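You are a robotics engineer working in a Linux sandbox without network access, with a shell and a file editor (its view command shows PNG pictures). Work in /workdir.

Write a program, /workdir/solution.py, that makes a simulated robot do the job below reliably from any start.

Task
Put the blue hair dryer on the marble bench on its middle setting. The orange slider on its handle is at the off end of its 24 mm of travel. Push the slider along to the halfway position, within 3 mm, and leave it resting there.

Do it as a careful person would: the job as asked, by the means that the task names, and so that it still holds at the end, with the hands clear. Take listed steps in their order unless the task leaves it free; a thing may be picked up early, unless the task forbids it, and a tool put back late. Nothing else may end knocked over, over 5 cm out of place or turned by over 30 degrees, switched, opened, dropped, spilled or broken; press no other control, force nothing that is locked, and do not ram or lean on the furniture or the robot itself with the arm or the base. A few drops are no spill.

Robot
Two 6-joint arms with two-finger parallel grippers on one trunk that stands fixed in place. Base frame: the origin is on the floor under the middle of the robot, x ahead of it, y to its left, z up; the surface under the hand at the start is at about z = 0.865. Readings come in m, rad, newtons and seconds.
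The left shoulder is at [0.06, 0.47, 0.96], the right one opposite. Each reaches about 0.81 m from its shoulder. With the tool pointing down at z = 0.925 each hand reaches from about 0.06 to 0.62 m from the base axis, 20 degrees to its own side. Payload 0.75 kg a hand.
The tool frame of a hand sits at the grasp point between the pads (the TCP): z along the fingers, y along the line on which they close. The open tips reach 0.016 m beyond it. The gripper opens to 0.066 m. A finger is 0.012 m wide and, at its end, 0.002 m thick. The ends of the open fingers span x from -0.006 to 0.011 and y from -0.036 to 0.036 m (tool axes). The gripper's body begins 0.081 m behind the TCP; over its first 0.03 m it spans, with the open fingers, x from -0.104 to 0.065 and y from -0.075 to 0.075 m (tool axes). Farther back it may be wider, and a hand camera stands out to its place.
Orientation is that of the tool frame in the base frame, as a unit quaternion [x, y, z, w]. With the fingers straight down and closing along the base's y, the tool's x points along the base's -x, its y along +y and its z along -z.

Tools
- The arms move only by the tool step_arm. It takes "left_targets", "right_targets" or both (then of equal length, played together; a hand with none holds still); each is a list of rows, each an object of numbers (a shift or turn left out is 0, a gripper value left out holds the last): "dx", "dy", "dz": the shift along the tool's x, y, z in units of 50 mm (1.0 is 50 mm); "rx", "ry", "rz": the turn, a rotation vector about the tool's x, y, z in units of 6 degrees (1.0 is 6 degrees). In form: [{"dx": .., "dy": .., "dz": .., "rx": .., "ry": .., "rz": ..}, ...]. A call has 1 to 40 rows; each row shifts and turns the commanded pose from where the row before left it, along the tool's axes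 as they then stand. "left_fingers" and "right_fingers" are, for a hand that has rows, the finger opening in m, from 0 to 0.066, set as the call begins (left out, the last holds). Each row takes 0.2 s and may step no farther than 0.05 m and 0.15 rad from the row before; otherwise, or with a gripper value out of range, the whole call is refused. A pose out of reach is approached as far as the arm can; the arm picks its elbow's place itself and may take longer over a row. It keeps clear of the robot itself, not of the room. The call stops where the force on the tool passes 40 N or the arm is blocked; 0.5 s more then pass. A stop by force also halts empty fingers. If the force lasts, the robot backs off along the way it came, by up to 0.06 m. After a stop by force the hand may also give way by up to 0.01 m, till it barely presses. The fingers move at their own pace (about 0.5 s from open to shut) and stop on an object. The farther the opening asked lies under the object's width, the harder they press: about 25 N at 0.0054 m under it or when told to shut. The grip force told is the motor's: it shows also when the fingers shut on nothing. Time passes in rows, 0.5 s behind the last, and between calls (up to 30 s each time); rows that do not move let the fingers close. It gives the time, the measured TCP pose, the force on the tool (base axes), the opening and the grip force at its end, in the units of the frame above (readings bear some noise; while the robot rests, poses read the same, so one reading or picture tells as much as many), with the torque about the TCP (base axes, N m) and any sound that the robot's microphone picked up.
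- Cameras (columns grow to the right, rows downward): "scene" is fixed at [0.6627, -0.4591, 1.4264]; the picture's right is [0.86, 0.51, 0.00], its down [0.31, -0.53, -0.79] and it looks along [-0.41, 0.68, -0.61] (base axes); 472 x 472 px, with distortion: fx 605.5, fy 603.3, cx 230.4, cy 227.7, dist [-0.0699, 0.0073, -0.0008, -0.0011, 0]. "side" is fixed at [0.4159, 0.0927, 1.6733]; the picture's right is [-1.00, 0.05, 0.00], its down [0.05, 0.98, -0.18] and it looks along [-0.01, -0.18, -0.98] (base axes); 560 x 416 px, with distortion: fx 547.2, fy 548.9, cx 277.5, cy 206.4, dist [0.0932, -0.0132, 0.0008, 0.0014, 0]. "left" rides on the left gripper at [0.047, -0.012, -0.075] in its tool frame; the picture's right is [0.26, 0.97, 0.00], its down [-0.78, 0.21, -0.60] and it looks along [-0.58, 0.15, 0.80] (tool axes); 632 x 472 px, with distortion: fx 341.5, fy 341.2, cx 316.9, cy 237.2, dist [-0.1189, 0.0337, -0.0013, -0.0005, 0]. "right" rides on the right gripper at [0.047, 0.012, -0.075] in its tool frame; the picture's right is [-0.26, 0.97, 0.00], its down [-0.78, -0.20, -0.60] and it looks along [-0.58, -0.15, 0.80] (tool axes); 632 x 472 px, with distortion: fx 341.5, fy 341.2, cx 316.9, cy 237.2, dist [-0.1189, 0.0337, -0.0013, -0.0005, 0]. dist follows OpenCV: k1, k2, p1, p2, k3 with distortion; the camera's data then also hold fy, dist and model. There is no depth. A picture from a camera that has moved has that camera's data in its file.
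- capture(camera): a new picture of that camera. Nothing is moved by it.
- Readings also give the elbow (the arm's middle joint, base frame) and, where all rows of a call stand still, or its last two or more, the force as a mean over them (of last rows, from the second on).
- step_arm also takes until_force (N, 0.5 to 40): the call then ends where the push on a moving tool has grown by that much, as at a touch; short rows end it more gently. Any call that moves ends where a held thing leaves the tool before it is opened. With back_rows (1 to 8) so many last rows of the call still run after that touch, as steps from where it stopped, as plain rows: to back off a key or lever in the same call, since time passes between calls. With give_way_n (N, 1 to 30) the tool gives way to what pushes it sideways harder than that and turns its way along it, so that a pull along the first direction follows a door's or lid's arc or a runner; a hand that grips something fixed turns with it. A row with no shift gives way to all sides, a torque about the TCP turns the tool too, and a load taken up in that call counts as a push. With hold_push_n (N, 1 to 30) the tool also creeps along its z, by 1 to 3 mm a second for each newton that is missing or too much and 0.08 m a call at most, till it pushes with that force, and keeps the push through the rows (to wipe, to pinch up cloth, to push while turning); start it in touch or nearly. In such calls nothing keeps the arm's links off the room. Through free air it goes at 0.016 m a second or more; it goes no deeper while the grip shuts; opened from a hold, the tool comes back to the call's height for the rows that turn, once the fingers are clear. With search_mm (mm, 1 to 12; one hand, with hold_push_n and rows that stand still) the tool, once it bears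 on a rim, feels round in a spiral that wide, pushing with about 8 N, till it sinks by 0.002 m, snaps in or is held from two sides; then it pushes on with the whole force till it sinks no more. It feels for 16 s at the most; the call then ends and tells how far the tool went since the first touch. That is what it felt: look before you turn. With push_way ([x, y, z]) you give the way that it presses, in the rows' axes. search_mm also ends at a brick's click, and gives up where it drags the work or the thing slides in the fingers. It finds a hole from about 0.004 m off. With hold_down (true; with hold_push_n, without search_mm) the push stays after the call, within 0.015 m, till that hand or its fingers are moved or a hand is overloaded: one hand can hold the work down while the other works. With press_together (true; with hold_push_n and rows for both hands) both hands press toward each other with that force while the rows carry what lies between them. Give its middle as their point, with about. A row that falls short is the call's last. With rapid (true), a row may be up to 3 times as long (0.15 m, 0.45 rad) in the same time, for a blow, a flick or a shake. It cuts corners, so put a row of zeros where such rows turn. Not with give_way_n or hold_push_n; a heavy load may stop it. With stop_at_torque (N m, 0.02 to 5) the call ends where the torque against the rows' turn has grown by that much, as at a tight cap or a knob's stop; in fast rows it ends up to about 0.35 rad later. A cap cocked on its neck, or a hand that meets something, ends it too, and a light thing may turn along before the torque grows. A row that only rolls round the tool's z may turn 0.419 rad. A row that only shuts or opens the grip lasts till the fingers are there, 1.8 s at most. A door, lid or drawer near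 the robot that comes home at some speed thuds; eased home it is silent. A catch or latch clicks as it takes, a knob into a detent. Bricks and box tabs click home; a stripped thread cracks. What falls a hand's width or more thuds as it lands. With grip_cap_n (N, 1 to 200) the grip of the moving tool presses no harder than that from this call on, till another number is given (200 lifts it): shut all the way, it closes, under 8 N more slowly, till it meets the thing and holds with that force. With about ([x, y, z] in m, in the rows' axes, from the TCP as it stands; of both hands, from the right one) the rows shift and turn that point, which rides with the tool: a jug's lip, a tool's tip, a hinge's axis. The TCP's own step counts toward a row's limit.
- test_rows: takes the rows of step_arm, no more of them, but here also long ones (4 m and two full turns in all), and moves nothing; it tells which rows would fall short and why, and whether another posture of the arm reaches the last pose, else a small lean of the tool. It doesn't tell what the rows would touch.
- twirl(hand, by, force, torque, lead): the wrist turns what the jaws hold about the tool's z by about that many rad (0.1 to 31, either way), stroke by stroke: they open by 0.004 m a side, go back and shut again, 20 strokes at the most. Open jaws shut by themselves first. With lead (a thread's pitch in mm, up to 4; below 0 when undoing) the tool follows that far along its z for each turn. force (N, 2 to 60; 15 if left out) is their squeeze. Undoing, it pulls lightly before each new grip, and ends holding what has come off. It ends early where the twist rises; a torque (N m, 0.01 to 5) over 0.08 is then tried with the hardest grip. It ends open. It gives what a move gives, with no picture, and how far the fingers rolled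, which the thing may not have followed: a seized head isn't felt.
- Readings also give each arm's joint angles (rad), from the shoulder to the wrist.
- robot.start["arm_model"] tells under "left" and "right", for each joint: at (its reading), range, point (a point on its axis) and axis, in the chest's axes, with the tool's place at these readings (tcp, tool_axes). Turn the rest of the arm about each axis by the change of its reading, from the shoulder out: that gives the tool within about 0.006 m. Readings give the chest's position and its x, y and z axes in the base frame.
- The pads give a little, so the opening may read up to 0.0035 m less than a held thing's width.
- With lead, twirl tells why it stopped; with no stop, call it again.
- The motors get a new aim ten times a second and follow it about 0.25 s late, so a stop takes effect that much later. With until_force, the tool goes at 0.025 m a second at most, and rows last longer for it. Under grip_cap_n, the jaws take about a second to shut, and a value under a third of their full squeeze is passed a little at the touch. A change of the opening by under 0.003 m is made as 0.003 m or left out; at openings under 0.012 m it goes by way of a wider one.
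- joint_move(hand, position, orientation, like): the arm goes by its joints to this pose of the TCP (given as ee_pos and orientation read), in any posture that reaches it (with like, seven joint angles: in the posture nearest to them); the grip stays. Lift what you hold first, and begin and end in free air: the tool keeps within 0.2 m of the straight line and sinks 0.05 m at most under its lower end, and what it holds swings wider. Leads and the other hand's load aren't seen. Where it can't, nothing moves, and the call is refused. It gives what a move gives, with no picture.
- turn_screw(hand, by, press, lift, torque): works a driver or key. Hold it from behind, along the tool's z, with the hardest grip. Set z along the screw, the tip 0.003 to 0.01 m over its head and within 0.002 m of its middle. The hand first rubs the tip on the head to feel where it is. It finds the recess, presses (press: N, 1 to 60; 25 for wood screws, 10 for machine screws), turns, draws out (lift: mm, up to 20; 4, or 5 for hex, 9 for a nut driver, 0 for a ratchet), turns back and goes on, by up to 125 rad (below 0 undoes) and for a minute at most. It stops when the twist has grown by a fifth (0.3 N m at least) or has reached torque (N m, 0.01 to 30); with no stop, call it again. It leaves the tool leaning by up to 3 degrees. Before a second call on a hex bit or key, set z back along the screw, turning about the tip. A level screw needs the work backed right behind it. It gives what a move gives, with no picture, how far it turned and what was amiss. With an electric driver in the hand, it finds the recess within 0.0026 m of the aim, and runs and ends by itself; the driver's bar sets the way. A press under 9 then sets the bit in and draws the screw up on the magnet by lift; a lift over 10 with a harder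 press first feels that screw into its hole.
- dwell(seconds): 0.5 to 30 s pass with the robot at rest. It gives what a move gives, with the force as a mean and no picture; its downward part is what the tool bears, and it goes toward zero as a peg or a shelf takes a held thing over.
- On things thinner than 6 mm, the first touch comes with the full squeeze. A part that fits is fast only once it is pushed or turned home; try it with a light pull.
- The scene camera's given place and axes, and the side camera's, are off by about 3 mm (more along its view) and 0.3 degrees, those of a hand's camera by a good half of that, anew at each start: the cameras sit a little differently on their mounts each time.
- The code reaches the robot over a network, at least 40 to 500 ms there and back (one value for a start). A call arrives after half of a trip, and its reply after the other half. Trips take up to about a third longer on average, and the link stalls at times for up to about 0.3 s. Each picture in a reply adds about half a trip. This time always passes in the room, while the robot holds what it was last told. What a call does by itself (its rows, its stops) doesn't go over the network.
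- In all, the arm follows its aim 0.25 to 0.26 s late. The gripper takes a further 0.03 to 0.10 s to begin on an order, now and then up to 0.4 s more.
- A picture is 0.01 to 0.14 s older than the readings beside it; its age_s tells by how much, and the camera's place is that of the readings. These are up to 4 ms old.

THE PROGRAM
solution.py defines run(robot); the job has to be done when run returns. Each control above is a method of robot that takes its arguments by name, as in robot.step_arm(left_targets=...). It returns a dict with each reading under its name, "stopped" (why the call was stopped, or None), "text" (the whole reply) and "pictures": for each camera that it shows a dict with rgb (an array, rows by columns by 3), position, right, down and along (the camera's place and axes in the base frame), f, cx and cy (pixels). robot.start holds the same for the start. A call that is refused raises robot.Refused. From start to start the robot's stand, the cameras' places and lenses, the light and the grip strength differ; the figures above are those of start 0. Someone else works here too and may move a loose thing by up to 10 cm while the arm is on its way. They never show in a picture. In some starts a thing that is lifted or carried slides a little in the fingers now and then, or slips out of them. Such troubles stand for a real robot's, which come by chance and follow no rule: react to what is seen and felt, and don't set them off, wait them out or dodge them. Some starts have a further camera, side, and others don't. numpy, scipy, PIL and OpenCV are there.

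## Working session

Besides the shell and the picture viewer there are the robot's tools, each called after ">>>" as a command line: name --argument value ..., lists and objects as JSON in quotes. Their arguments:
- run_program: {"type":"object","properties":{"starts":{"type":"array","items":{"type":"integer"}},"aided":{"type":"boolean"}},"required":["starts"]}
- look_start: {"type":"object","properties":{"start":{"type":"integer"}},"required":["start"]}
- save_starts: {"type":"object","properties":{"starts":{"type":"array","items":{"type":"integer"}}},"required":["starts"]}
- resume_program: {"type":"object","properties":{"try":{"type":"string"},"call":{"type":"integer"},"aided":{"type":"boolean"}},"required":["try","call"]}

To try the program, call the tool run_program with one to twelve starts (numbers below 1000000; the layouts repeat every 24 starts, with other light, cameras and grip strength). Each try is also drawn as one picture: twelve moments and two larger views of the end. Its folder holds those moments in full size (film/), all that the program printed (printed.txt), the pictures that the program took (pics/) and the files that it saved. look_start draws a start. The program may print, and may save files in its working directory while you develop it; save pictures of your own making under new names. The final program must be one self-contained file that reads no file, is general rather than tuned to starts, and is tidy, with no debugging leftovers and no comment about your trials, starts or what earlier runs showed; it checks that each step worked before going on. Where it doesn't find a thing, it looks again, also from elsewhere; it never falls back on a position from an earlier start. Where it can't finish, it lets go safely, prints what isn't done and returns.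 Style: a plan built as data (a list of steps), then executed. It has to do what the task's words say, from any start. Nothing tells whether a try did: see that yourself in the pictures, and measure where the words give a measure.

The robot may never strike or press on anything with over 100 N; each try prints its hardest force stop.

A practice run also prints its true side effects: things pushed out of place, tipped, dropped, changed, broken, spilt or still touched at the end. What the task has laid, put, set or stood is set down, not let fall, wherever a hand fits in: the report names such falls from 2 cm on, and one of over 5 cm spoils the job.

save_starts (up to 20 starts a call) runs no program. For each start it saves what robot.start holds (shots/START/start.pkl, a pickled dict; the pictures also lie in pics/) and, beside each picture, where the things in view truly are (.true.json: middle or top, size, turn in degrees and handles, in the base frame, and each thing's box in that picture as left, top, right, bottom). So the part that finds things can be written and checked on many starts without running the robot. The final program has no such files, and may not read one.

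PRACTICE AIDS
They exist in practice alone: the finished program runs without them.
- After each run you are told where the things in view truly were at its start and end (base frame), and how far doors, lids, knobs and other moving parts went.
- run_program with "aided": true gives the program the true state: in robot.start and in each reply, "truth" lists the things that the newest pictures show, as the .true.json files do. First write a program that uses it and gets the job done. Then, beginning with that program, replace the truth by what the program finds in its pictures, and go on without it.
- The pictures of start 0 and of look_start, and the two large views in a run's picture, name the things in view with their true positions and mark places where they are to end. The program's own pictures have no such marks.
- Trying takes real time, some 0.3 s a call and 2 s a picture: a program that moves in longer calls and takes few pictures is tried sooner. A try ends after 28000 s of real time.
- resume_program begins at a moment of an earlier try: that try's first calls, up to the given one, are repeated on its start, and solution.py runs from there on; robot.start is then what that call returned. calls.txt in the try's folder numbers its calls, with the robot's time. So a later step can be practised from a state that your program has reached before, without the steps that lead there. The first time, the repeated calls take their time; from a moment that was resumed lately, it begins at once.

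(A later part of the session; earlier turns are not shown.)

View /workdir/z.png

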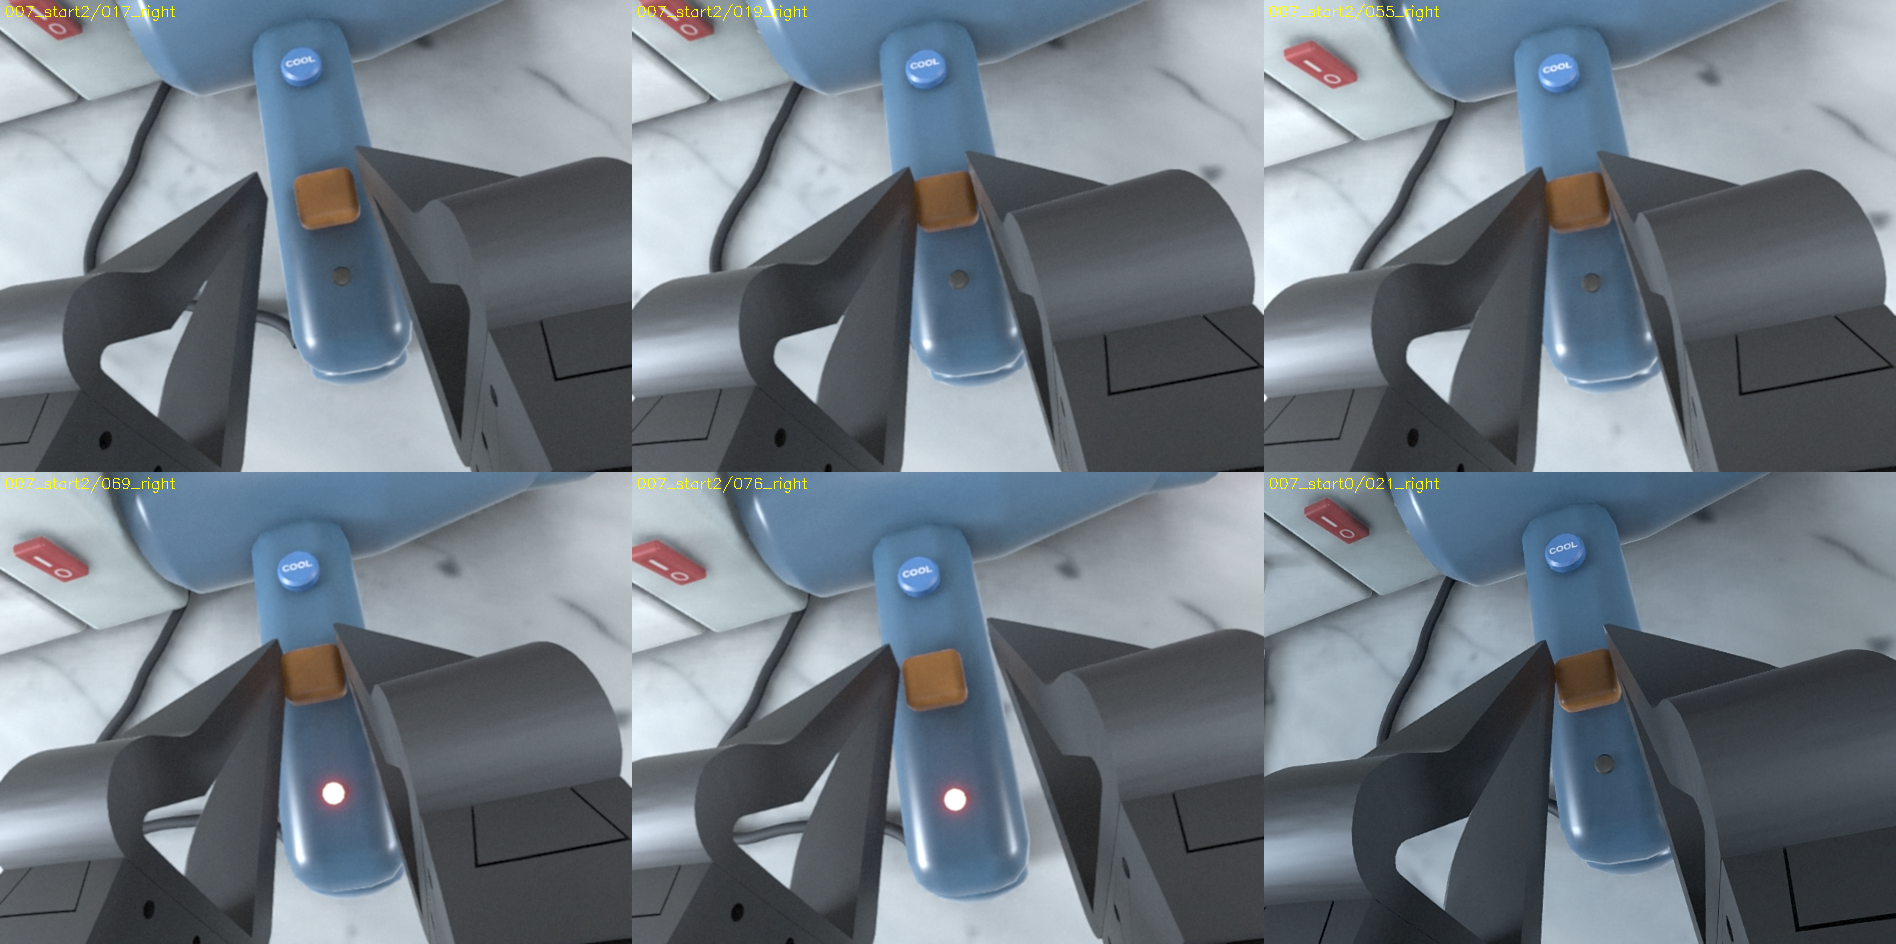

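```bash
cd /workdir; ls; ls dev runs; cat dev/lib.py; cat dev/see.py; cat dev/e5.py
```

```text
dev
m_scene0.png
m_scene1.png
m_side0.png
m_side1.png
pics
runs
shots
solution.py
start0
survey.py
z.png
zoom.py
dev:
calib.py
e1.py
e2.py
e3.py
e4.py
e5.py
kin.py
lib.py
mont.py
mount.py
reach.py
see.py
stiff.py
tsee.py

runs:
003_start0
004_start0
004_start1
004_start2
005_start0
006_start0
006_start1
006_start2
006_start3
006_start4
006_start5
007_start0
007_start2
import numpy as np, pickle, time
from scipy.spatial.transform import Rotation as Rot
np.set_printoptions(precision=4,suppress=True,linewidth=150)
def aim(az,tilt,roll=0):
    """tool axes: fingers tilted from straight down toward azimuth az (deg)"""
    R0=np.diag([-1.,1,-1])
    return Rot.from_euler('z',az,degrees=True).as_matrix()@Rot.from_euler('y',-tilt,degrees=True).as_matrix()@R0@Rot.from_euler('z',roll,degrees=True).as_matrix()
def pose(r,h):
    return np.array(r[h+'_ee_pos']),Rot.from_quat(r[h+'_orientation']).as_matrix()
def rows_between(p0,R0,p1,R1,step=0.03,turn=0.12,n=None):
    rv=Rot.from_matrix(R0.T@R1).as_rotvec()
    n=n or int(max(1,np.ceil(np.linalg.norm(p1-p0)/step),np.ceil(np.linalg.norm(rv)/turn)))
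    rows=[];R=R0.copy();d=(p1-p0)/n;dr=Rot.from_rotvec(rv/n).as_matrix()
    for i in range(n):
        s=R.T@d/0.05;t=np.degrees(rv/n)/6
        rows.append(dict(zip(('dx','dy','dz','rx','ry','rz'),map(float,[*s,*t]))));R=R@dr
    return rows
class Rig:
    def __init__(s,robot):
        s.robot=robot;s.r=robot.start;s.cmd={h:pose(s.r,h) for h in('left','right')};s.log=[]
        s.truth={t['name']:t for t in s.r.get('truth',[])} if isinstance(s.r.get('truth'),list) else {}
    def note(s,r,tag=''):
        s.log.append((tag,r,dict(s.cmd)))
        if 'left_ee_pos' in r: s.r=r
        for t in r.get('truth',[]) or []: s.truth[t['name']]=t
        return r
    def go(s,h,p=None,R=None,step=0.03,turn=0.12,tail=0,show=True,**kw):
        p0,R0=s.cmd[h];p=p0 if p is None else np.array(p,float);R=R0 if R is None else R
        rows=rows_between(p0,R0,p,R,step,turn)+[{'dx':0.}]*tail
        r=s.robot.step_arm(**{h+'_targets':rows},**kw);s.cmd[h]=(p,R);s.note(r,'go')
        if show: s.show(h)
        return r
    def show(s,h):
        r=s.r;p,R=pose(r,h);pc,Rc=s.cmd[h]
        print(f"t={r['time_s']:.1f} {h} cmd",pc,'meas',p,'err mm',np.round((p-pc)*1e3,1),'rot',np.round(np.degrees(Rot.from_matrix(R@Rc.T).as_rotvec()),1),'F',r[h+'_ft_force'],'w',r[h+'_grip_width'],r['stopped'],list(r.get('pictures',{})))
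    def cap(s,c):
        return s.note(s.robot.capture(camera=c),'cap')
    def save(s):
        pickle.dump(s.log,open('log.pkl','wb'))
from collections import namedtuple

import cv2
import numpy as np
from scipy import ndimage

# The dryer, along its handle from the slider's off place toward the barrel (m).
HANDLE_TOP = 0.865 + 0.057
BUTTON_AT, LAMP_AT = 0.0505, -0.0235
SLIDER_MID, BUTTON_MID, LAMP_MID = 0.004, 0.002, 0.0005     # heights over the handle's top
SLIDER_AREA = 0.016 * 0.018

Sight = namedtuple('Sight', 'slider yaw setting')


def heading(yaw):
    return np.array([np.cos(yaw), np.sin(yaw), 0.0])


def lens(pic):
    matrix = np.array([[pic['f'], 0, pic['cx']], [0, pic.get('fy', pic['f']), pic['cy']], [0, 0, 1.0]])
    axes = np.array([pic['right'], pic['down'], pic['along']], float)
    return matrix, np.array(pic.get('dist', np.zeros(5)), float), axes, np.array(pic['position'], float)


def ray(pic, pixel):
    matrix, dist, axes, _ = lens(pic)
    u, v = cv2.undistortPoints(np.array([[pixel]], float), matrix, dist)[0, 0]
    return np.array([u, v, 1.0]) @ axes


def at_height(eye, way, z):
    return eye + way * (z - eye[2]) / way[2]


def sample(pic, image, points):
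    """The image's values where these points of the room appear; NaN outside the picture."""
    matrix, dist, axes, eye = lens(pic)
    cam = (points - eye) @ axes.T
    depth = np.maximum(cam[..., 2], 1e-6)
    u, v = np.clip(cam[..., 0] / depth, -3, 3), np.clip(cam[..., 1] / depth, -3, 3)
    r2 = u * u + v * v
    gain = 1 + r2 * (dist[0] + r2 * (dist[1] + r2 * dist[4]))
    col = matrix[0, 0] * (u * gain + 2 * dist[2] * u * v + dist[3] * (r2 + 2 * u * u)) + matrix[0, 2]
    row = matrix[1, 1] * (v * gain + dist[2] * (r2 + 2 * v * v) + 2 * dist[3] * u * v) + matrix[1, 2]
    col[r2 > 1.8] = -9
    return ndimage.map_coordinates(image, [row, col], order=1, cval=np.nan)


def grid(origin, yaw, along, across):
    """Level points around an origin: rows run across the given heading, columns along it."""
    x, y = np.meshgrid(along, across)
    return origin + x[..., None] * heading(yaw) + y[..., None] * heading(yaw + np.pi / 2)


def tints(pic):
    """Log colour ratios red/blue, blue/green and red/green, with the camera's colour cast taken out."""
    log = np.log(cv2.GaussianBlur(pic['rgb'].astype('float32'), (0, 0), 0.7) + 4)
    maps = [log[..., a] - log[..., b] for a, b in ((0, 2), (2, 1), (0, 1))]
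    grey = (log[..., 1] > np.median(log[..., 1])) & (abs(maps[0]) < 0.35)
    return [m - np.median(m[grey]) if grey.any() else m for m in maps]


def share(values):
    """The mean of what was in the picture; zero where too little was."""
    seen = np.isfinite(values)
    return float(values[seen].mean()) if seen.mean() > 0.25 else 0.0


def find_slider(pic, top=HANDLE_TOP):
    """An orange block of the slider's size on a blue handle: (score, its middle, the handle's heading) or None."""
    warm, _, red = tints(pic)
    blue = (warm < -0.25).astype('float32')
    orange = ndimage.binary_opening((warm > 0.15) & (red > 0.08), np.ones((2, 2)))
    count, labels, stats, centres = cv2.connectedComponentsWithStats(orange.astype('uint8'))
    eye = np.array(pic['position'], float)
    best = None
    for i in range(1, count):
        way = ray(pic, centres[i])
        if stats[i, cv2.CC_STAT_AREA] < 20 or way[2] > -0.15:
            continue
        middle = at_height(eye, way, top + SLIDER_MID)
        depth = (middle - eye) @ np.array(pic['along'])
        size = stats[i, cv2.CC_STAT_AREA] * (depth / pic['f']) ** 2 / np.linalg.norm(way) / SLIDER_AREA
        if not (0.4 < size < 2.5 and 0.25 < middle[0] < 0.9 and abs(middle[1]) < 0.45):
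            continue
        origin = middle - [0, 0, SLIDER_MID + 0.004]
        yaws = np.radians(np.arange(-180, 180, 3.0))
        handle = np.r_[-0.044:-0.029:0.005, 0.018:0.07:0.005]
        scores = []
        for yaw in yaws:
            on = share(sample(pic, blue, grid(origin, yaw, handle, np.linspace(-0.012, 0.012, 5))))
            barrel = share(sample(pic, blue, grid(origin, yaw, np.r_[0.09:0.13:0.01], np.r_[-0.08:0.05:0.02])))
            beyond = share(sample(pic, blue, grid(origin, yaw, np.r_[-0.12:-0.085:0.01], np.r_[-0.02:0.021:0.01])))
            scores.append((on + 0.3 * barrel - 0.3 * beyond, on))
        scores = np.array(scores)
        k = np.argmax(ndimage.gaussian_filter1d(scores[:, 0], 1.5, mode='wrap'))
        if scores[k, 1] > 0.6 and (best is None or scores[k, 0] > best[0]):
            best = (scores[k, 0], middle, yaws[k])
    return best


def find_spot(pic, image, origin, yaw, along, across, radius, least):
    """The middle of the round spot of this radius that stands out most in a level window, or None."""
    pitch = 0.0004
    rim = radius * 1.2 + 0.002
    xs = np.arange(along[0] - rim, along[1] + rim, pitch)
    ys = np.arange(-across - rim, across + rim, pitch)
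    points = grid(origin, yaw, xs, ys)
    view = sample(pic, image, points)
    seen = np.isfinite(view)
    if seen.mean() < 0.5:
        return None
    view = np.where(seen, view, np.nanmedian(view)).astype('float32')
    half = int(rim / pitch)
    r = np.hypot(*np.mgrid[-half:half + 1, -half:half + 1]) * pitch
    inner, outer = r < radius * 0.9, (r > radius * 1.2) & (r <= rim)
    response = cv2.matchTemplate(view, (inner / inner.sum() - outer / outer.sum()).astype('float32'), cv2.TM_CCORR)
    row, col = np.unravel_index(np.argmax(response), response.shape)
    if response[row, col] < least:
        return None
    window = np.s_[row:row + 2 * half + 1, col:col + 2 * half + 1]
    if not seen[window][inner].all():
        return None
    level = (np.percentile(view[window][inner], 70) + np.median(view[window][outer])) / 2
    blob = ndimage.binary_opening(view[window] > level) & (r <= rim)
    labels, count = ndimage.label(blob)
    if not count:
        return None
    big = np.flatnonzero(np.bincount(labels.ravel())[1:] > 0.15 * inner.sum()) + 1
    if not len(big):
        return None
    hull = cv2.convexHull(np.argwhere(np.isin(labels, big))[:, ::-1].astype('int32'))
    blob = cv2.fillConvexPoly(np.zeros(blob.shape, 'uint8'), hull, 1) > 0
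    if not 0.5 < blob.sum() * pitch ** 2 / (np.pi * radius ** 2) < 2.2:
        return None
    return points[window][blob].mean(0)


def read_handle(pic, top=HANDLE_TOP):
    """A close look at the handle. The fixed lamp and cool button are the ruler that the slider is read against."""
    found = find_slider(pic, top)
    if found is None:
        return None
    _, middle, yaw = found
    warm, violet, _ = tints(pic)
    slider = find_spot(pic, np.minimum(warm, 0.3), middle, yaw, (-0.002, 0.002), 0.002, 0.0105, 0.15)
    button = find_spot(pic, violet, middle, yaw, (0.021, 0.062), 0.012, 0.0072, 0.04)
    if slider is None or button is None:
        return None
    yaw = np.arctan2(*(button - slider)[1::-1])
    gap = np.linalg.norm(button - slider)
    window = (gap - 0.088, min(gap - 0.062, -0.0175))
    lamp = find_spot(pic, warm, slider, yaw, window, 0.004, 0.003, 0.12)
    if lamp is None:
        return None
    eye = np.array(pic['position'], float)
    for _ in range(3):
        marks = [at_height(eye, p - eye, top + h) for p, h in
                 ((slider, SLIDER_MID), (button, BUTTON_MID), (lamp, LAMP_MID))]
        ruler = (marks[1] - marks[2])[:2]
        top = eye[2] - (eye[2] - top) * (BUTTON_AT - LAMP_AT) / np.linalg.norm(ruler)
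    yaw = np.arctan2(ruler[1], ruler[0])
    offset = marks[0] - marks[2]
    if abs(offset @ heading(yaw + np.pi / 2)) > 0.003:
        return None
    return Sight(marks[0], yaw, offset @ heading(yaw) + LAMP_AT)
PRESS=0.012
CORNER=np.array([-0.006,0,0.016])
def run(robot):
    g=Rig(robot);out=open('out.txt','w')
    def P(*a): print(*a,file=out,flush=True)
    sw=np.array(g.truth['hair dryer switch']['centre'])
    h='right' if sw[1]<0 else 'left'; sg=1 if h=='right' else -1
    o='left' if h=='right' else 'right'
    def go(*a,**k): return g.go(h,*a,show=False,**k)
    def tip():
        p,R=pose(g.r,h);return p+R@CORNER
    def look():
        s=read_handle(g.cap(h)['pictures'][h]);T=g.truth;p,R=pose(g.r,h)
        P('err',np.round((p-g.cmd[h][0])*1e3,1),'tip',np.round(tip()*1e3,1),'rel',None if s is None else np.round((tip()-s.slider)*1e3,1),'see',None if s is None else round(s.setting*1e3,1),'true',round(T['hair dryer switch']['now']*1e3,1),T['hair dryer cool button']['centre'][:2],T['hair dryer']['yaw'],'F',g.r[h+'_ft_force'],g.r[h+'_grip_width'],g.r[h+'_gripper_force'],[l for l in g.r['text'].split('\n') if 'heard' in l or 'stop' in l or 'reach' in l])
        return s
    g.go(o,[0.27,0.30*sg,1.09],step=0.04,show=False)
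    go([0.38,-0.10*sg,1.07],aim(0,30,0))
    go(None,aim(0,30,-90*sg),turn=0.14)
    go(None,aim(0,30,-179*sg),turn=0.14)
    R=aim(0,50,180)
    go(sw+[-0.012,0,0.07],R,**{h+'_fingers':0.030},tail=1)
    s=look();R=aim(np.degrees(s.yaw),50,180)
    for dz,gain in((0.022,1),(0.012,1),(0.004,1),(-0.003,1)):
        e=s.slider+[0.001,0,dz]-tip()
        go(g.cmd[h][0]+e*gain,R,step=0.008,tail=1);s=look() or s
    go(tail=3,**{h+'_fingers':0.0});look()
    p=g.cmd[h][0].copy();p[2]=pose(g.r,h)[0][2]-0.004-PRESS
    go(p,step=0.004,tail=1);s=look() or s
    for i in range(22):
        go(g.cmd[h][0]+0.002*heading(s.yaw));look()
        if g.truth['hair dryer switch']['now']>0.022:break
    p=pose(g.r,h)[0];go(p,step=0.004,tail=1);look()
    go(tail=3,**{h+'_fingers':0.03});look()
    go(g.cmd[h][0]+[-0.01,0,0.06],step=0.01);look()
    g.save()
```

```bash
cd /workdir; cat dev/tsee.py dev/kin.py dev/reach.py dev/mont.py; cat runs/007_start2/out.txt
```

```text
import sys;sys.path.insert(0,'dev')
from see import *
import pickle,json,glob,time
np.set_printoptions(precision=1,suppress=True,linewidth=160)
res={}
for s in range(40):
    d=pickle.load(open(f'shots/{s}/start.pkl','rb'))
    T={t['name']:t for t in json.load(open(f'shots/{s}/pics/000_side.true.json'))['things']};c=np.array(T['hair dryer switch']['centre'])
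    for cam,p in d['pictures'].items():
        t=time.time();f=find_slider(p)
        res.setdefault(cam,[]).append(None if f is None else (s,f[0],*((f[1]-c)[:2]*1e3),np.degrees(f[2]),time.time()-t))
for cam,r in res.items():
    a=np.array([x for x in r if x]);print(cam,len(a),'missing',[i for i,x in enumerate(r) if not x][:10])
    if len(a):print(' min',a.min(0),'max',a.max(0))
for run in sorted(glob.glob('runs/006*')):
    L=pickle.load(open(run+'/log.pkl','rb'))
    for t,r,c in L:
        for h in ('left','right'):
            if t=='cap' and h in r['pictures']:
                T={t['name']:t for t in r['truth']};f=read_handle(r['pictures'][h])
                print(run[5:],None if f is None else ((f.slider-T['hair dryer switch']['centre'])*1e3,round(np.degrees(f.yaw),1),round(f.setting*1e3,2)),end=' | ')
    print()
import numpy as np,pickle
from scipy.spatial.transform import Rotation as Rot
J6=[0,1,3,4,5,6]
class Kin:
    def __init__(s,start,h):
        m=start['arm_model'][h];s.at=np.array(m['at'])[J6];s.pt=np.array(m['point'])[J6]+start['chest position'];s.ax=np.array(m['axis'])[J6]
        s.ax/=np.linalg.norm(s.ax,axis=1)[:,None]
        s.tcp=np.array(m['tcp'])+start['chest position'];s.R=Rot.from_matrix(np.array(m['tool_axes']).T).as_matrix();s.rng=np.array(m['range'])[J6]
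    def fk(s,q):
        R=np.eye(3);t=np.zeros(3);P=[];A=[]
        for i in range(6):
            P.append(R@s.pt[i]+t);A.append(R@s.ax[i])
            Ri=Rot.from_rotvec(s.ax[i]*(q[i]-s.at[i])).as_matrix()
            t=t+R@(s.pt[i]-Ri@s.pt[i]);R=R@Ri
        p=R@s.tcp+t;P=np.array(P);A=np.array(A)
        return p,R@s.R,np.vstack([np.cross(A,p-P).T,A.T]),P
    def ik(s,p,R,q):
        q=np.array(q,float)
        for i in range(100):
            a,B,J,_=s.fk(q);e=np.r_[p-a,Rot.from_matrix(R@B.T).as_rotvec()]
            if np.abs(e).max()<1e-6:return q
            d=J.T@np.linalg.solve(J@J.T+1e-5*np.eye(6),e);q+=d*min(1,0.3/np.abs(d).max())
        return None
import sys;sys.path.insert(0,'dev')
from kin import *
from lib import aim
np.set_printoptions(precision=2,suppress=True,linewidth=160)
st=pickle.load(open('shots/0/start.pkl','rb'))
for h,sg in(('right',1),('left',-1)):
  K=Kin(st,h)
  for tip in [(0.523,-0.025),(0.535,0.025),(0.585,-0.025)]:
    for az in (0,15,30):
      for tilt in (40,50,60):
        R=aim(az*sg,tilt,0);p=np.r_[tip,0.924]-0.016*R[:,2]
        q=K.ik(p,R,[0.8,0.7,1.2,-1,0.8,1])
        if q is None: print(h,tip,az,tilt,None);continue
        P=K.fk(q)[3]
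        print(h,tip,az,tilt,q,'reach %.3f'%np.linalg.norm(P[4]-P[1]))
import sys,glob,cv2,numpy as np
def mont(files,out='/workdir/z.png',cols=4,size=(474,354),gamma=0.7):
    a=[]
    for f in files:
        im=cv2.resize((255*(cv2.imread(f)/255.)**gamma).astype('uint8'),size,interpolation=cv2.INTER_AREA)
        cv2.putText(im,f.split('/')[-3][-10:]+'/'+f.split('/')[-1][:-4],(4,16),0,0.5,(0,255,255),1);a.append(im)
    while len(a)%cols:a.append(np.zeros_like(a[0]))
    cv2.imwrite(out,np.vstack([np.hstack(a[i:i+cols]) for i in range(0,len(a),cols)]))
if __name__=='__main__':
    mont(sys.argv[2:],cols=int(sys.argv[1]),size=(1896//int(sys.argv[1]),1416//int(sys.argv[1])))
err [-1.5  0.3 -1.8] tip [567.9 -24.7 979.3] rel [-3.4 -9.6 55.5] see -0.3 true 0.0 [0.624, -0.025] -90.0 F [-19.2, -25.3, -5.5] 0.0301 0.1 []
err [ 1.  -1.4 -0.6] tip [574.7 -16.9 947. ] rel [ 3.2  0.4 23.6] see -0.1 true 0.0 [0.624, -0.025] -90.0 F [-11.3, -15.1, -0.4] 0.0301 0.0 []
err [ 0.8 -1.6 -9.3] tip [572.2 -17.8 926.7] rel [0.9 1.3 3.8] see -0.0 true 0.0 [0.624, -0.025] -90.0 F [14.6, 17.9, 3.0] 0.0301 0.0 []
err [ 0.6 -0.3 -9.7] tip [572.1 -17.8 926.5] rel [0.8 1.3 3.6] see -0.0 true 0.0 [0.624, -0.025] -90.0 F [11.7, 15.6, 2.3] 0.0301 0.0 []
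err [  0.3   0.8 -10.6] tip [572. -18. 919.] rel [ 0.9  1.8 -3.6] see 0.0 true 0.0 [0.624, -0.025] -90.0 F [15.7, 22.5, 2.9] 0.0301 0.0 []
err [  0.4   0.5 -10.5] tip [572.1 -18.3 919.1] rel [ 0.7 -4.6 -3.8] see 0.3 true 0.1 [0.624, -0.023] -91.0 F [8.2, 10.9, 0.3] 0.0173 32.8 []
err [ 2.6  1.7 15. ] tip [574.8 -16.8 918.4] rel [ 0.4 -4.3 -4. ] see 1.0 true 0.4 [0.626, -0.022] -92.0 F [12.7, 18.8, 12.8] 0.017 33.3 []
err [ 0.5  1.7 15. ] tip [574.7 -16.9 918.4] rel [ 0.4 -4.4 -4. ] see 1.1 true 0.4 [0.626, -0.022] -92.0 F [-12.0, -14.5, 6.5] 0.017 32.5 []
err [-1.   1.9 15.1] tip [575.1 -16.6 918.5] rel [ 0.8 -4.6 -3.9] see 0.9 true 0.4 [0.626, -0.021] -92.0 F [-20.0, -23.3, 6.3] 0.017 32.9 []
err [-1.2  2.7 15.1] tip [576.9 -15.9 918.4] rel [ 0.7 -4.6 -4. ] see 1.0 true 0.4 [0.628, -0.02] -92.0 F [-19.5, -22.2, 5.2] 0.017 32.7 []
err [-2.2  3.4 15.2] tip [577.9 -15.2 918.5] rel [ 0.7 -4.3 -3.9] see 1.1 true 0.4 [0.629, -0.02] -92.0 F [-19.8, -21.8, 5.7] 0.017 33.1 []
err [-2.4  4.2 15.2] tip [579.7 -14.5 918.5] rel [ 0.5 -4.3 -4.1] see 1.1 true 0.4 [0.631, -0.019] -91.0 F [-20.2, -21.8, 5.3] 0.017 33.2 []
err [-3.   4.2 15.5] tip [581.1 -14.5 918.8] rel [ 0.5 -4.7 -4. ] see 1.0 true 0.4 [0.632, -0.019] -91.0 F [-14.9, -15.0, 5.8] 0.017 33.0 []
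err [-3.7  4.4 15.2] tip [582.5 -14.4 918.6] rel [ 0.5 -4.7 -3.9] see 1.0 true 0.4 [0.633, -0.019] -91.0 F [-21.3, -22.7, 4.3] 0.017 33.2 []
err [-3.6  4.4 15.3] tip [584.6 -14.5 918.7] rel [ 0.4 -4.6 -4.3] see 1.1 true 0.4 [0.635, -0.019] -91.0 F [-22.0, -23.6, 4.9] 0.017 32.9 []
err [-3.4  4.5 15.3] tip [586.8 -14.5 918.7] rel [ 0.7 -4.3 -4.3] see 1.0 true 0.4 [0.637, -0.019] -91.0 F [-21.7, -23.6, 3.5] 0.017 33.2 []
err [-3.4  4.5 15.6] tip [588.8 -14.6 919. ] rel [ 0.6 -4.8 -4.1] see 0.9 true 0.4 [0.64, -0.019] -91.0 F [-21.1, -22.3, 4.9] 0.017 33.0 []
err [-4.8  4.6 15.3] tip [589.4 -14.6 918.7] rel [ 0.9 -4.8 -4.3] see 1.0 true 0.5 [0.64, -0.019] -91.0 F [-23.4, -23.5, 5.1] 0.017 33.2 []
err [-3.4  4.5 15.6] tip [592.8 -14.8 919. ] rel [ 0.7 -4.7 -4.2] see 1.0 true 0.5 [0.643, -0.019] -91.0 F [-22.5, -23.8, 5.1] 0.017 32.6 []
err [-3.2  4.7 15.5] tip [595.  -14.5 918.9] rel [ 1.  -4.3 -4.6] see 1.1 true 0.5 [0.645, -0.019] -91.0 F [-22.6, -23.2, 5.1] 0.017 33.0 []
err [-4.1  4.7 15.6] tip [596.1 -14.6 919. ] rel [ 1.  -4.3 -4.5] see 1.0 true 0.5 [0.646, -0.019] -91.0 F [-22.5, -23.0, 5.1] 0.017 33.2 []
err [-4.4  4.7 15.9] tip [597.8 -14.7 919.3] rel [ 0.9 -4.6 -4.3] see 1.1 true 0.5 [0.647, -0.019] -91.0 F [-22.8, -24.3, 4.7] 0.017 33.1 []
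err [-4.9  5.1 16.1] tip [599.3 -14.5 919.5] rel [ 1.1 -4.5 -4.1] see 0.9 true 0.7 [0.648, -0.019] -91.0 F [-23.7, -24.0, 4.6] 0.017 32.8 []
err [-4.6  5.1 16. ] tip [601.6 -14.5 919.4] rel [ 1.4 -4.5 -4.7] see 3.2 true 2.9 [0.648, -0.019] -91.0 F [-21.2, -21.8, 4.9] 0.017 33.2 []
err [-3.4  5.3 16.3] tip [604.8 -14.4 919.7] rel [ 1.4 -4.4 -4.4] see 5.7 true 5.5 [0.648, -0.019] -91.0 F [-19.2, -19.9, 5.7] 0.017 32.9 []
err [-3.4  5.4 16.4] tip [606.8 -14.3 919.8] rel [ 0.8 -4.4 -4.5] see 7.8 true 7.7 [0.648, -0.02] -91.0 F [-17.8, -18.6, 4.8] 0.017 33.4 []
err [-3.6  5.3 16.7] tip [608.6 -14.4 920.1] rel [ 0.7 -4.4 -4.4] see 9.7 true 9.5 [0.648, -0.02] -91.0 F [-16.7, -16.9, 4.7] 0.017 33.4 []
err [-2.9  4.8 17. ] tip [611.4 -15.  920.4] rel [  7.6  -1.5 -20.4] see 18.0 true 11.8 [0.647, -0.021] -91.0 F [-14.7, -14.0, 4.9] 0.017 33.0 ['heard: click']
err [-3.9  4.3 18.5] tip [612.2 -15.6 921.9] rel [ 1.5 -4.1 -4.2] see 11.8 true 11.8 [0.647, -0.023] -90.0 F [-20.0, -22.1, 5.0] 0.017 33.3 []
err [ -2.3  -2.  -16.5] tip [609.6 -18.  905.2] rel [ 0.4 -6.2 -8.5] see 12.5 true 12.3 [0.646, -0.023] -90.0 F [-1.6, 0.9, -4.1] 0.0173 32.9 ['right hand out of reach, approached as far as the arm can: row 5 (row 5: joint 2 at its end (1 is at the shoulder); short by 0.005 m and 0.0 rad)']
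err [ 0.5 -2.1 -1.2] tip [612.8 -18.  920.7] rel [ 2.7 -5.7 -4.6] see 11.8 true 12.0 [0.646, -0.022] -91.0 F [-0.8, -0.4, 2.7] 0.0301 0.0 []
err [  3.  -5. -51.] tip [604.8 -21.1 930.6] rel [-4.  -7.6  4.6] see 11.7 true 12.0 [0.645, -0.023] -89.0 F [-2.3, -4.6, -2.1] 0.0301 0.0 ['right hand out of reach, approached as far as the arm can: row 4 (row 4: the arm is stretched; short by 0.009 m and 0.0 rad)']
```

View /workdir/start0/pics/000_scene.png

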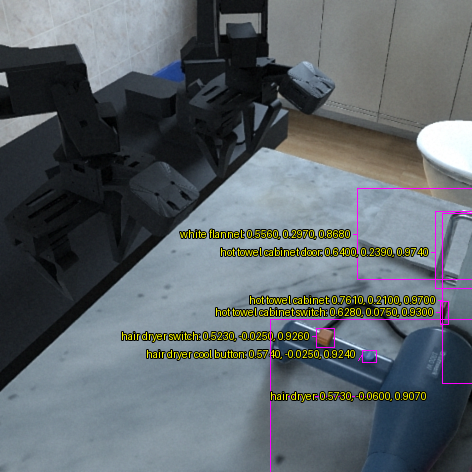

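View /workdir/runs/007_start2/pics/069_right.png

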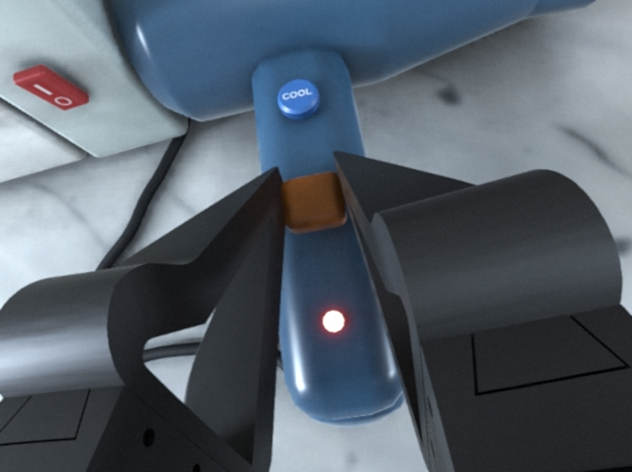

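```bash
cd /workdir; cat runs/007_start0/out.txt | cut -c1-230; cat shots/2/pics/000_side.true.json | head -c 3500
```

```text
err [-3.3 -1.3  2. ] tip [516.  -26.4 983.1] rel [-4.3 -0.2 56.7] see -0.1 true 0.0 [0.574, -0.025] -90.0 F [-13.9, -20.1, -3.2] 0.0301 0.1 []
err [-0.9  1.6  7.5] tip [523.8 -22.8 953.9] rel [ 2.9  3.3 27.5] see 0.0 true 0.0 [0.574, -0.025] -90.0 F [2.2, 4.1, 6.0] 0.0301 0.0 []
err [-0.7  1.3  5.3] tip [522.1 -26.5 936.2] rel [ 1.4 -0.4  9.9] see 0.1 true 0.0 [0.574, -0.025] -90.0 F [3.1, 6.2, 5.6] 0.0301 0.0 []
err [-0.1  0.7  8.2] tip [522.2 -26.6 933.2] rel [ 1.4 -0.5  6.9] see 0.1 true 0.0 [0.574, -0.025] -90.0 F [2.0, 4.1, 5.8] 0.0301 0.0 []
err [1.  0.9 7.6] tip [523.  -25.9 922.7] rel [ 2.4  0.1 -3.1] see 0.1 true 0.0 [0.574, -0.025] -90.0 F [1.3, 2.8, 5.1] 0.0301 0.1 []
err [1.3 1.3 6.7] tip [523.4 -25.5 921.9] rel [ 2.1 -1.4 -3.9] see 0.9 true 0.3 [0.574, -0.025] -90.0 F [5.4, 7.9, 7.7] 0.0168 24.8 []
err [ 2.6  1.3 15.6] tip [525.  -25.5 921.6] rel [ 2.2 -1.6 -4.3] see 2.1 true 1.5 [0.574, -0.025] -90.0 F [7.0, 12.3, 12.3] 0.0168 25.3 []
err [ 0.6  1.2 15.6] tip [525.  -25.5 921.6] rel [ 2.1 -1.5 -4.3] see 2.1 true 1.6 [0.574, -0.025] -90.0 F [-2.6, 0.3, 9.7] 0.0168 24.7 []
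err [-1.   1.2 15.7] tip [525.2 -25.5 921.7] rel [ 2.  -1.5 -3.9] see 2.2 true 1.7 [0.574, -0.025] -90.0 F [-13.5, -15.7, 7.5] 0.0168 24.6 []
err [-0.7  1.1 15.9] tip [527.5 -25.4 921.9] rel [ 2.3 -1.4 -4.1] see 4.4 true 4.0 [0.574, -0.025] -90.0 F [-15.3, -17.8, 5.9] 0.0168 24.7 []
err [-0.3  0.9 15.9] tip [529.9 -25.5 921.9] rel [ 1.8 -1.4 -4.2] see 6.7 true 6.7 [0.574, -0.025] -90.0 F [-13.7, -17.4, 8.0] 0.0168 25.0 []
err [ 0.8  0.9 15.8] tip [533.  -25.5 921.8] rel [ 1.9 -1.4 -4.3] see 10.0 true 9.8 [0.574, -0.025] -90.0 F [-12.2, -15.1, 6.6] 0.0168 25.1 []
err [ 1.1  0.7 15.9] tip [535.3 -25.6 921.9] rel [ 2.2 -1.9 -3.9] see 12.1 true 11.8 [0.574, -0.025] -90.0 F [-12.0, -17.7, 5.3] 0.0168 25.0 ['heard: click']
err [-0.3  1.1 15.8] tip [535.9 -25.1 921.8] rel [ 1.9 -1.3 -4.1] see 12.7 true 12.4 [0.574, -0.025] -90.0 F [-16.2, -20.4, 5.6] 0.0168 24.9 []
err [-1.1  1.5 15.8] tip [537.1 -24.7 921.8] rel [ 2.  -1.6 -4.1] see 12.8 true 12.5 [0.575, -0.024] -90.0 F [-14.1, -18.7, 6.4] 0.0168 24.9 []
err [-1.5  2.4 15.6] tip [538.7 -23.7 921.6] rel [ 2.2 -1.4 -4.2] see 12.9 true 12.7 [0.576, -0.023] -90.0 F [-16.4, -19.3, 5.9] 0.0168 25.5 []
err [-2.2  3.2 15.9] tip [540.  -22.7 921.9] rel [ 2.2 -1.3 -3.9] see 13.1 true 12.9 [0.577, -0.023] -90.0 F [-16.7, -19.0, 6.7] 0.0168 24.8 []
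err [-2.8  3.  15.8] tip [541.4 -23.  921.8] rel [ 2.1 -1.6 -4. ] see 14.5 true 14.4 [0.577, -0.023] -90.0 F [-16.3, -19.6, 6.2] 0.0168 25.3 []
err [-2.8  3.1 15.8] tip [543.4 -22.8 921.8] rel [ 2.  -1.2 -4.1] see 16.5 true 16.3 [0.577, -0.023] -90.0 F [-13.3, -15.0, 6.8] 0.0168 24.7 []
err [-1.9  3.  15.9] tip [546.3 -22.7 921.9] rel [ 2.  -1.1 -4. ] see 19.4 true 19.2 [0.577, -0.023] -90.0 F [-14.1, -16.8, 5.9] 0.0168 25.4 []
err [-1.1  2.8 16.1] tip [549.1 -22.9 922.1] rel [ 2.2 -1.2 -4. ] see 22.0 true 22.0 [0.577, -0.023] -90.0 F [-11.9, -15.8, 5.9] 0.0168 25.3 []
err [-0.9  2.8 15.9] tip [551.3 -22.8 921.9] rel [ 2.3 -0.8 -4.4] see 24.3 true 24.0 [0.577, -0.023] -90.0 F [-14.1, -18.6, 5.7] 0.0168 24.9 ['heard: click']
err [-1.2 -0.5  0.5] tip [549.8 -23.6 922.2] rel [ 1.8 -1.4 -4.3] see 24.2 true 23.9 [0.577, -0.023] -90.0 F [-14.8, -22.1, -1.9] 0.0168 25.2 []
err [-1.2 -0.5  0.5] tip [549.7 -23.6 922.2] rel [ 2.2  0.3 -4.3] see 23.6 true 23.9 [0.577, -0.023] -90.0 F [-4.0, -5.5, -1.7] 0.0297 0.1 []
err [ -0.3  -0.5 -26. ] tip [540.3 -24.1 955.5] rel [-7.1 -0.4 29. ] see 23.7 true 24.0 [0.577, -0.023] -90.0 F [-1.8, -1.6, -8.0] 0.0297 0.1 []
{"time_s": 0.0, "things": [{"name": "hair dryer switch", "centre": [0.573, -0.025, 0.926], "handles": [[0.573, -0.025, 0.928]], "moves": "slides", "axis": [1.0, 0.0, 0.0], "now": 0.0, "shut_open": [0.0, 0.024], "box": [326, 217, 341, 230]}, {"name": "hair straightener switch", "centre": [0.589, -0.337, 0.903], "handles": [[0.59, -0.337, 0.906]], "moves": "turns", "axis": [0.0, 1.0, 0.0], "pivot": [0.59, -0.337, 0.9], "now": -0.0, "shut_open": [0.0, 18.0], "box": [522, 343, 540, 362]}, {"name": "hair dryer cool button", "centre": [0.624, -0.025, 0.924], "handles": [[0.624, -0.025, 0.926]], "moves": "slides", "axis": [0.0, 0.0, -1.0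], "now": -0.0, "shut_open": [0.0, 0.003], "box": [348, 196, 357, 206]}, {"name": "hair straightener", "centre": [0.59, -0.445, 0.882], "size": [0.27, 0.032, 0.034], "yaw": -90.0, "tilt": 0, "foot_top_z": [0.865, 0.899], "box": [500, 335, 568, 404]}, {"name": "hair dryer", "centre": [0.623, -0.06, 0.907], "size": [0.2, 0.218, 0.084], "yaw": -90.0, "tilt": 0, "foot_top_z": [0.865, 0.949], "box": [300, 137, 460, 270]}, {"name": "hair straightener jaw", "centre": [0.59, -0.495, 0.905], "handles": [[0.59, -0.49, 0.911]], "moves": "turns", "axis": [1.0, 0.0, 0.0], "pivot": [0.59, -0.412, 0.883], "now": -0.0, "shut_open": [0.0, 10.0]}, {"name": "wax disc", "centre": [0.705, -0.4, 0.886], "size": [0.042, 0.042, 0.014], "yaw": -90.0, "tilt": 0, "foot_top_z": [0.879, 0.893]}, {"name": "heated roller set switch", "centre": [0.769, -0.262, 0.909], "handles": [[0.77, -0.262, 0.912]], "moves": "turns", "axis": [0.0, 1.0, 0.0], "pivot": [0.77, -0.262, 0.906], "now": -0.0, "shut_open": [0.0, 18.0], "box": [530, 215, 548, 233]}, {"name": "wax disc", "centre": [0.705, -0.4, 0.872], "size": [0.042, 0.042, 0.014], "yaw": -90.0, "tilt": 0, "foot_top_z": [0.865, 0.879]}, {"name": "hot towel cabinet switch", "centre": [0.678, 0.075, 0.93], "handles": [[0.675, 0.075, 0.93]], "moves": "turns", "axis": [0.0, 1.0, 0.0], "pivot": [0.681, 0.075, 0.93], "now": -0.0, "shut_open": [0.0, 18.0], "box": [316, 136, 325, 149]}, {"name": "wax disc", "centre": [0.705, -0.447, 0.872], "size": [0.042, 0.042, 0.014], "yaw": -90.0, "tilt": 0, "foot_top_z": [0.865, 0.879]}, {"name": "white flannel", "centre": [0.606, 0.297, 0.868], "corners": [[0.685, 0.373, 0.869], [0.528, 0.381, 0.868], [0.523, 0.224, 0.869], [0.68, 0.217, 0.87]], "top_z": 0.871, "own_corners": [[0.528, 0.381, 0.868], [0.523, 0.224, 0.869], [0.68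, 0.217, 0.87], [0.685, 0.373, 0.869]], "lies_open": 1.0, "box": [127, 76, 255, 178]}]}
```

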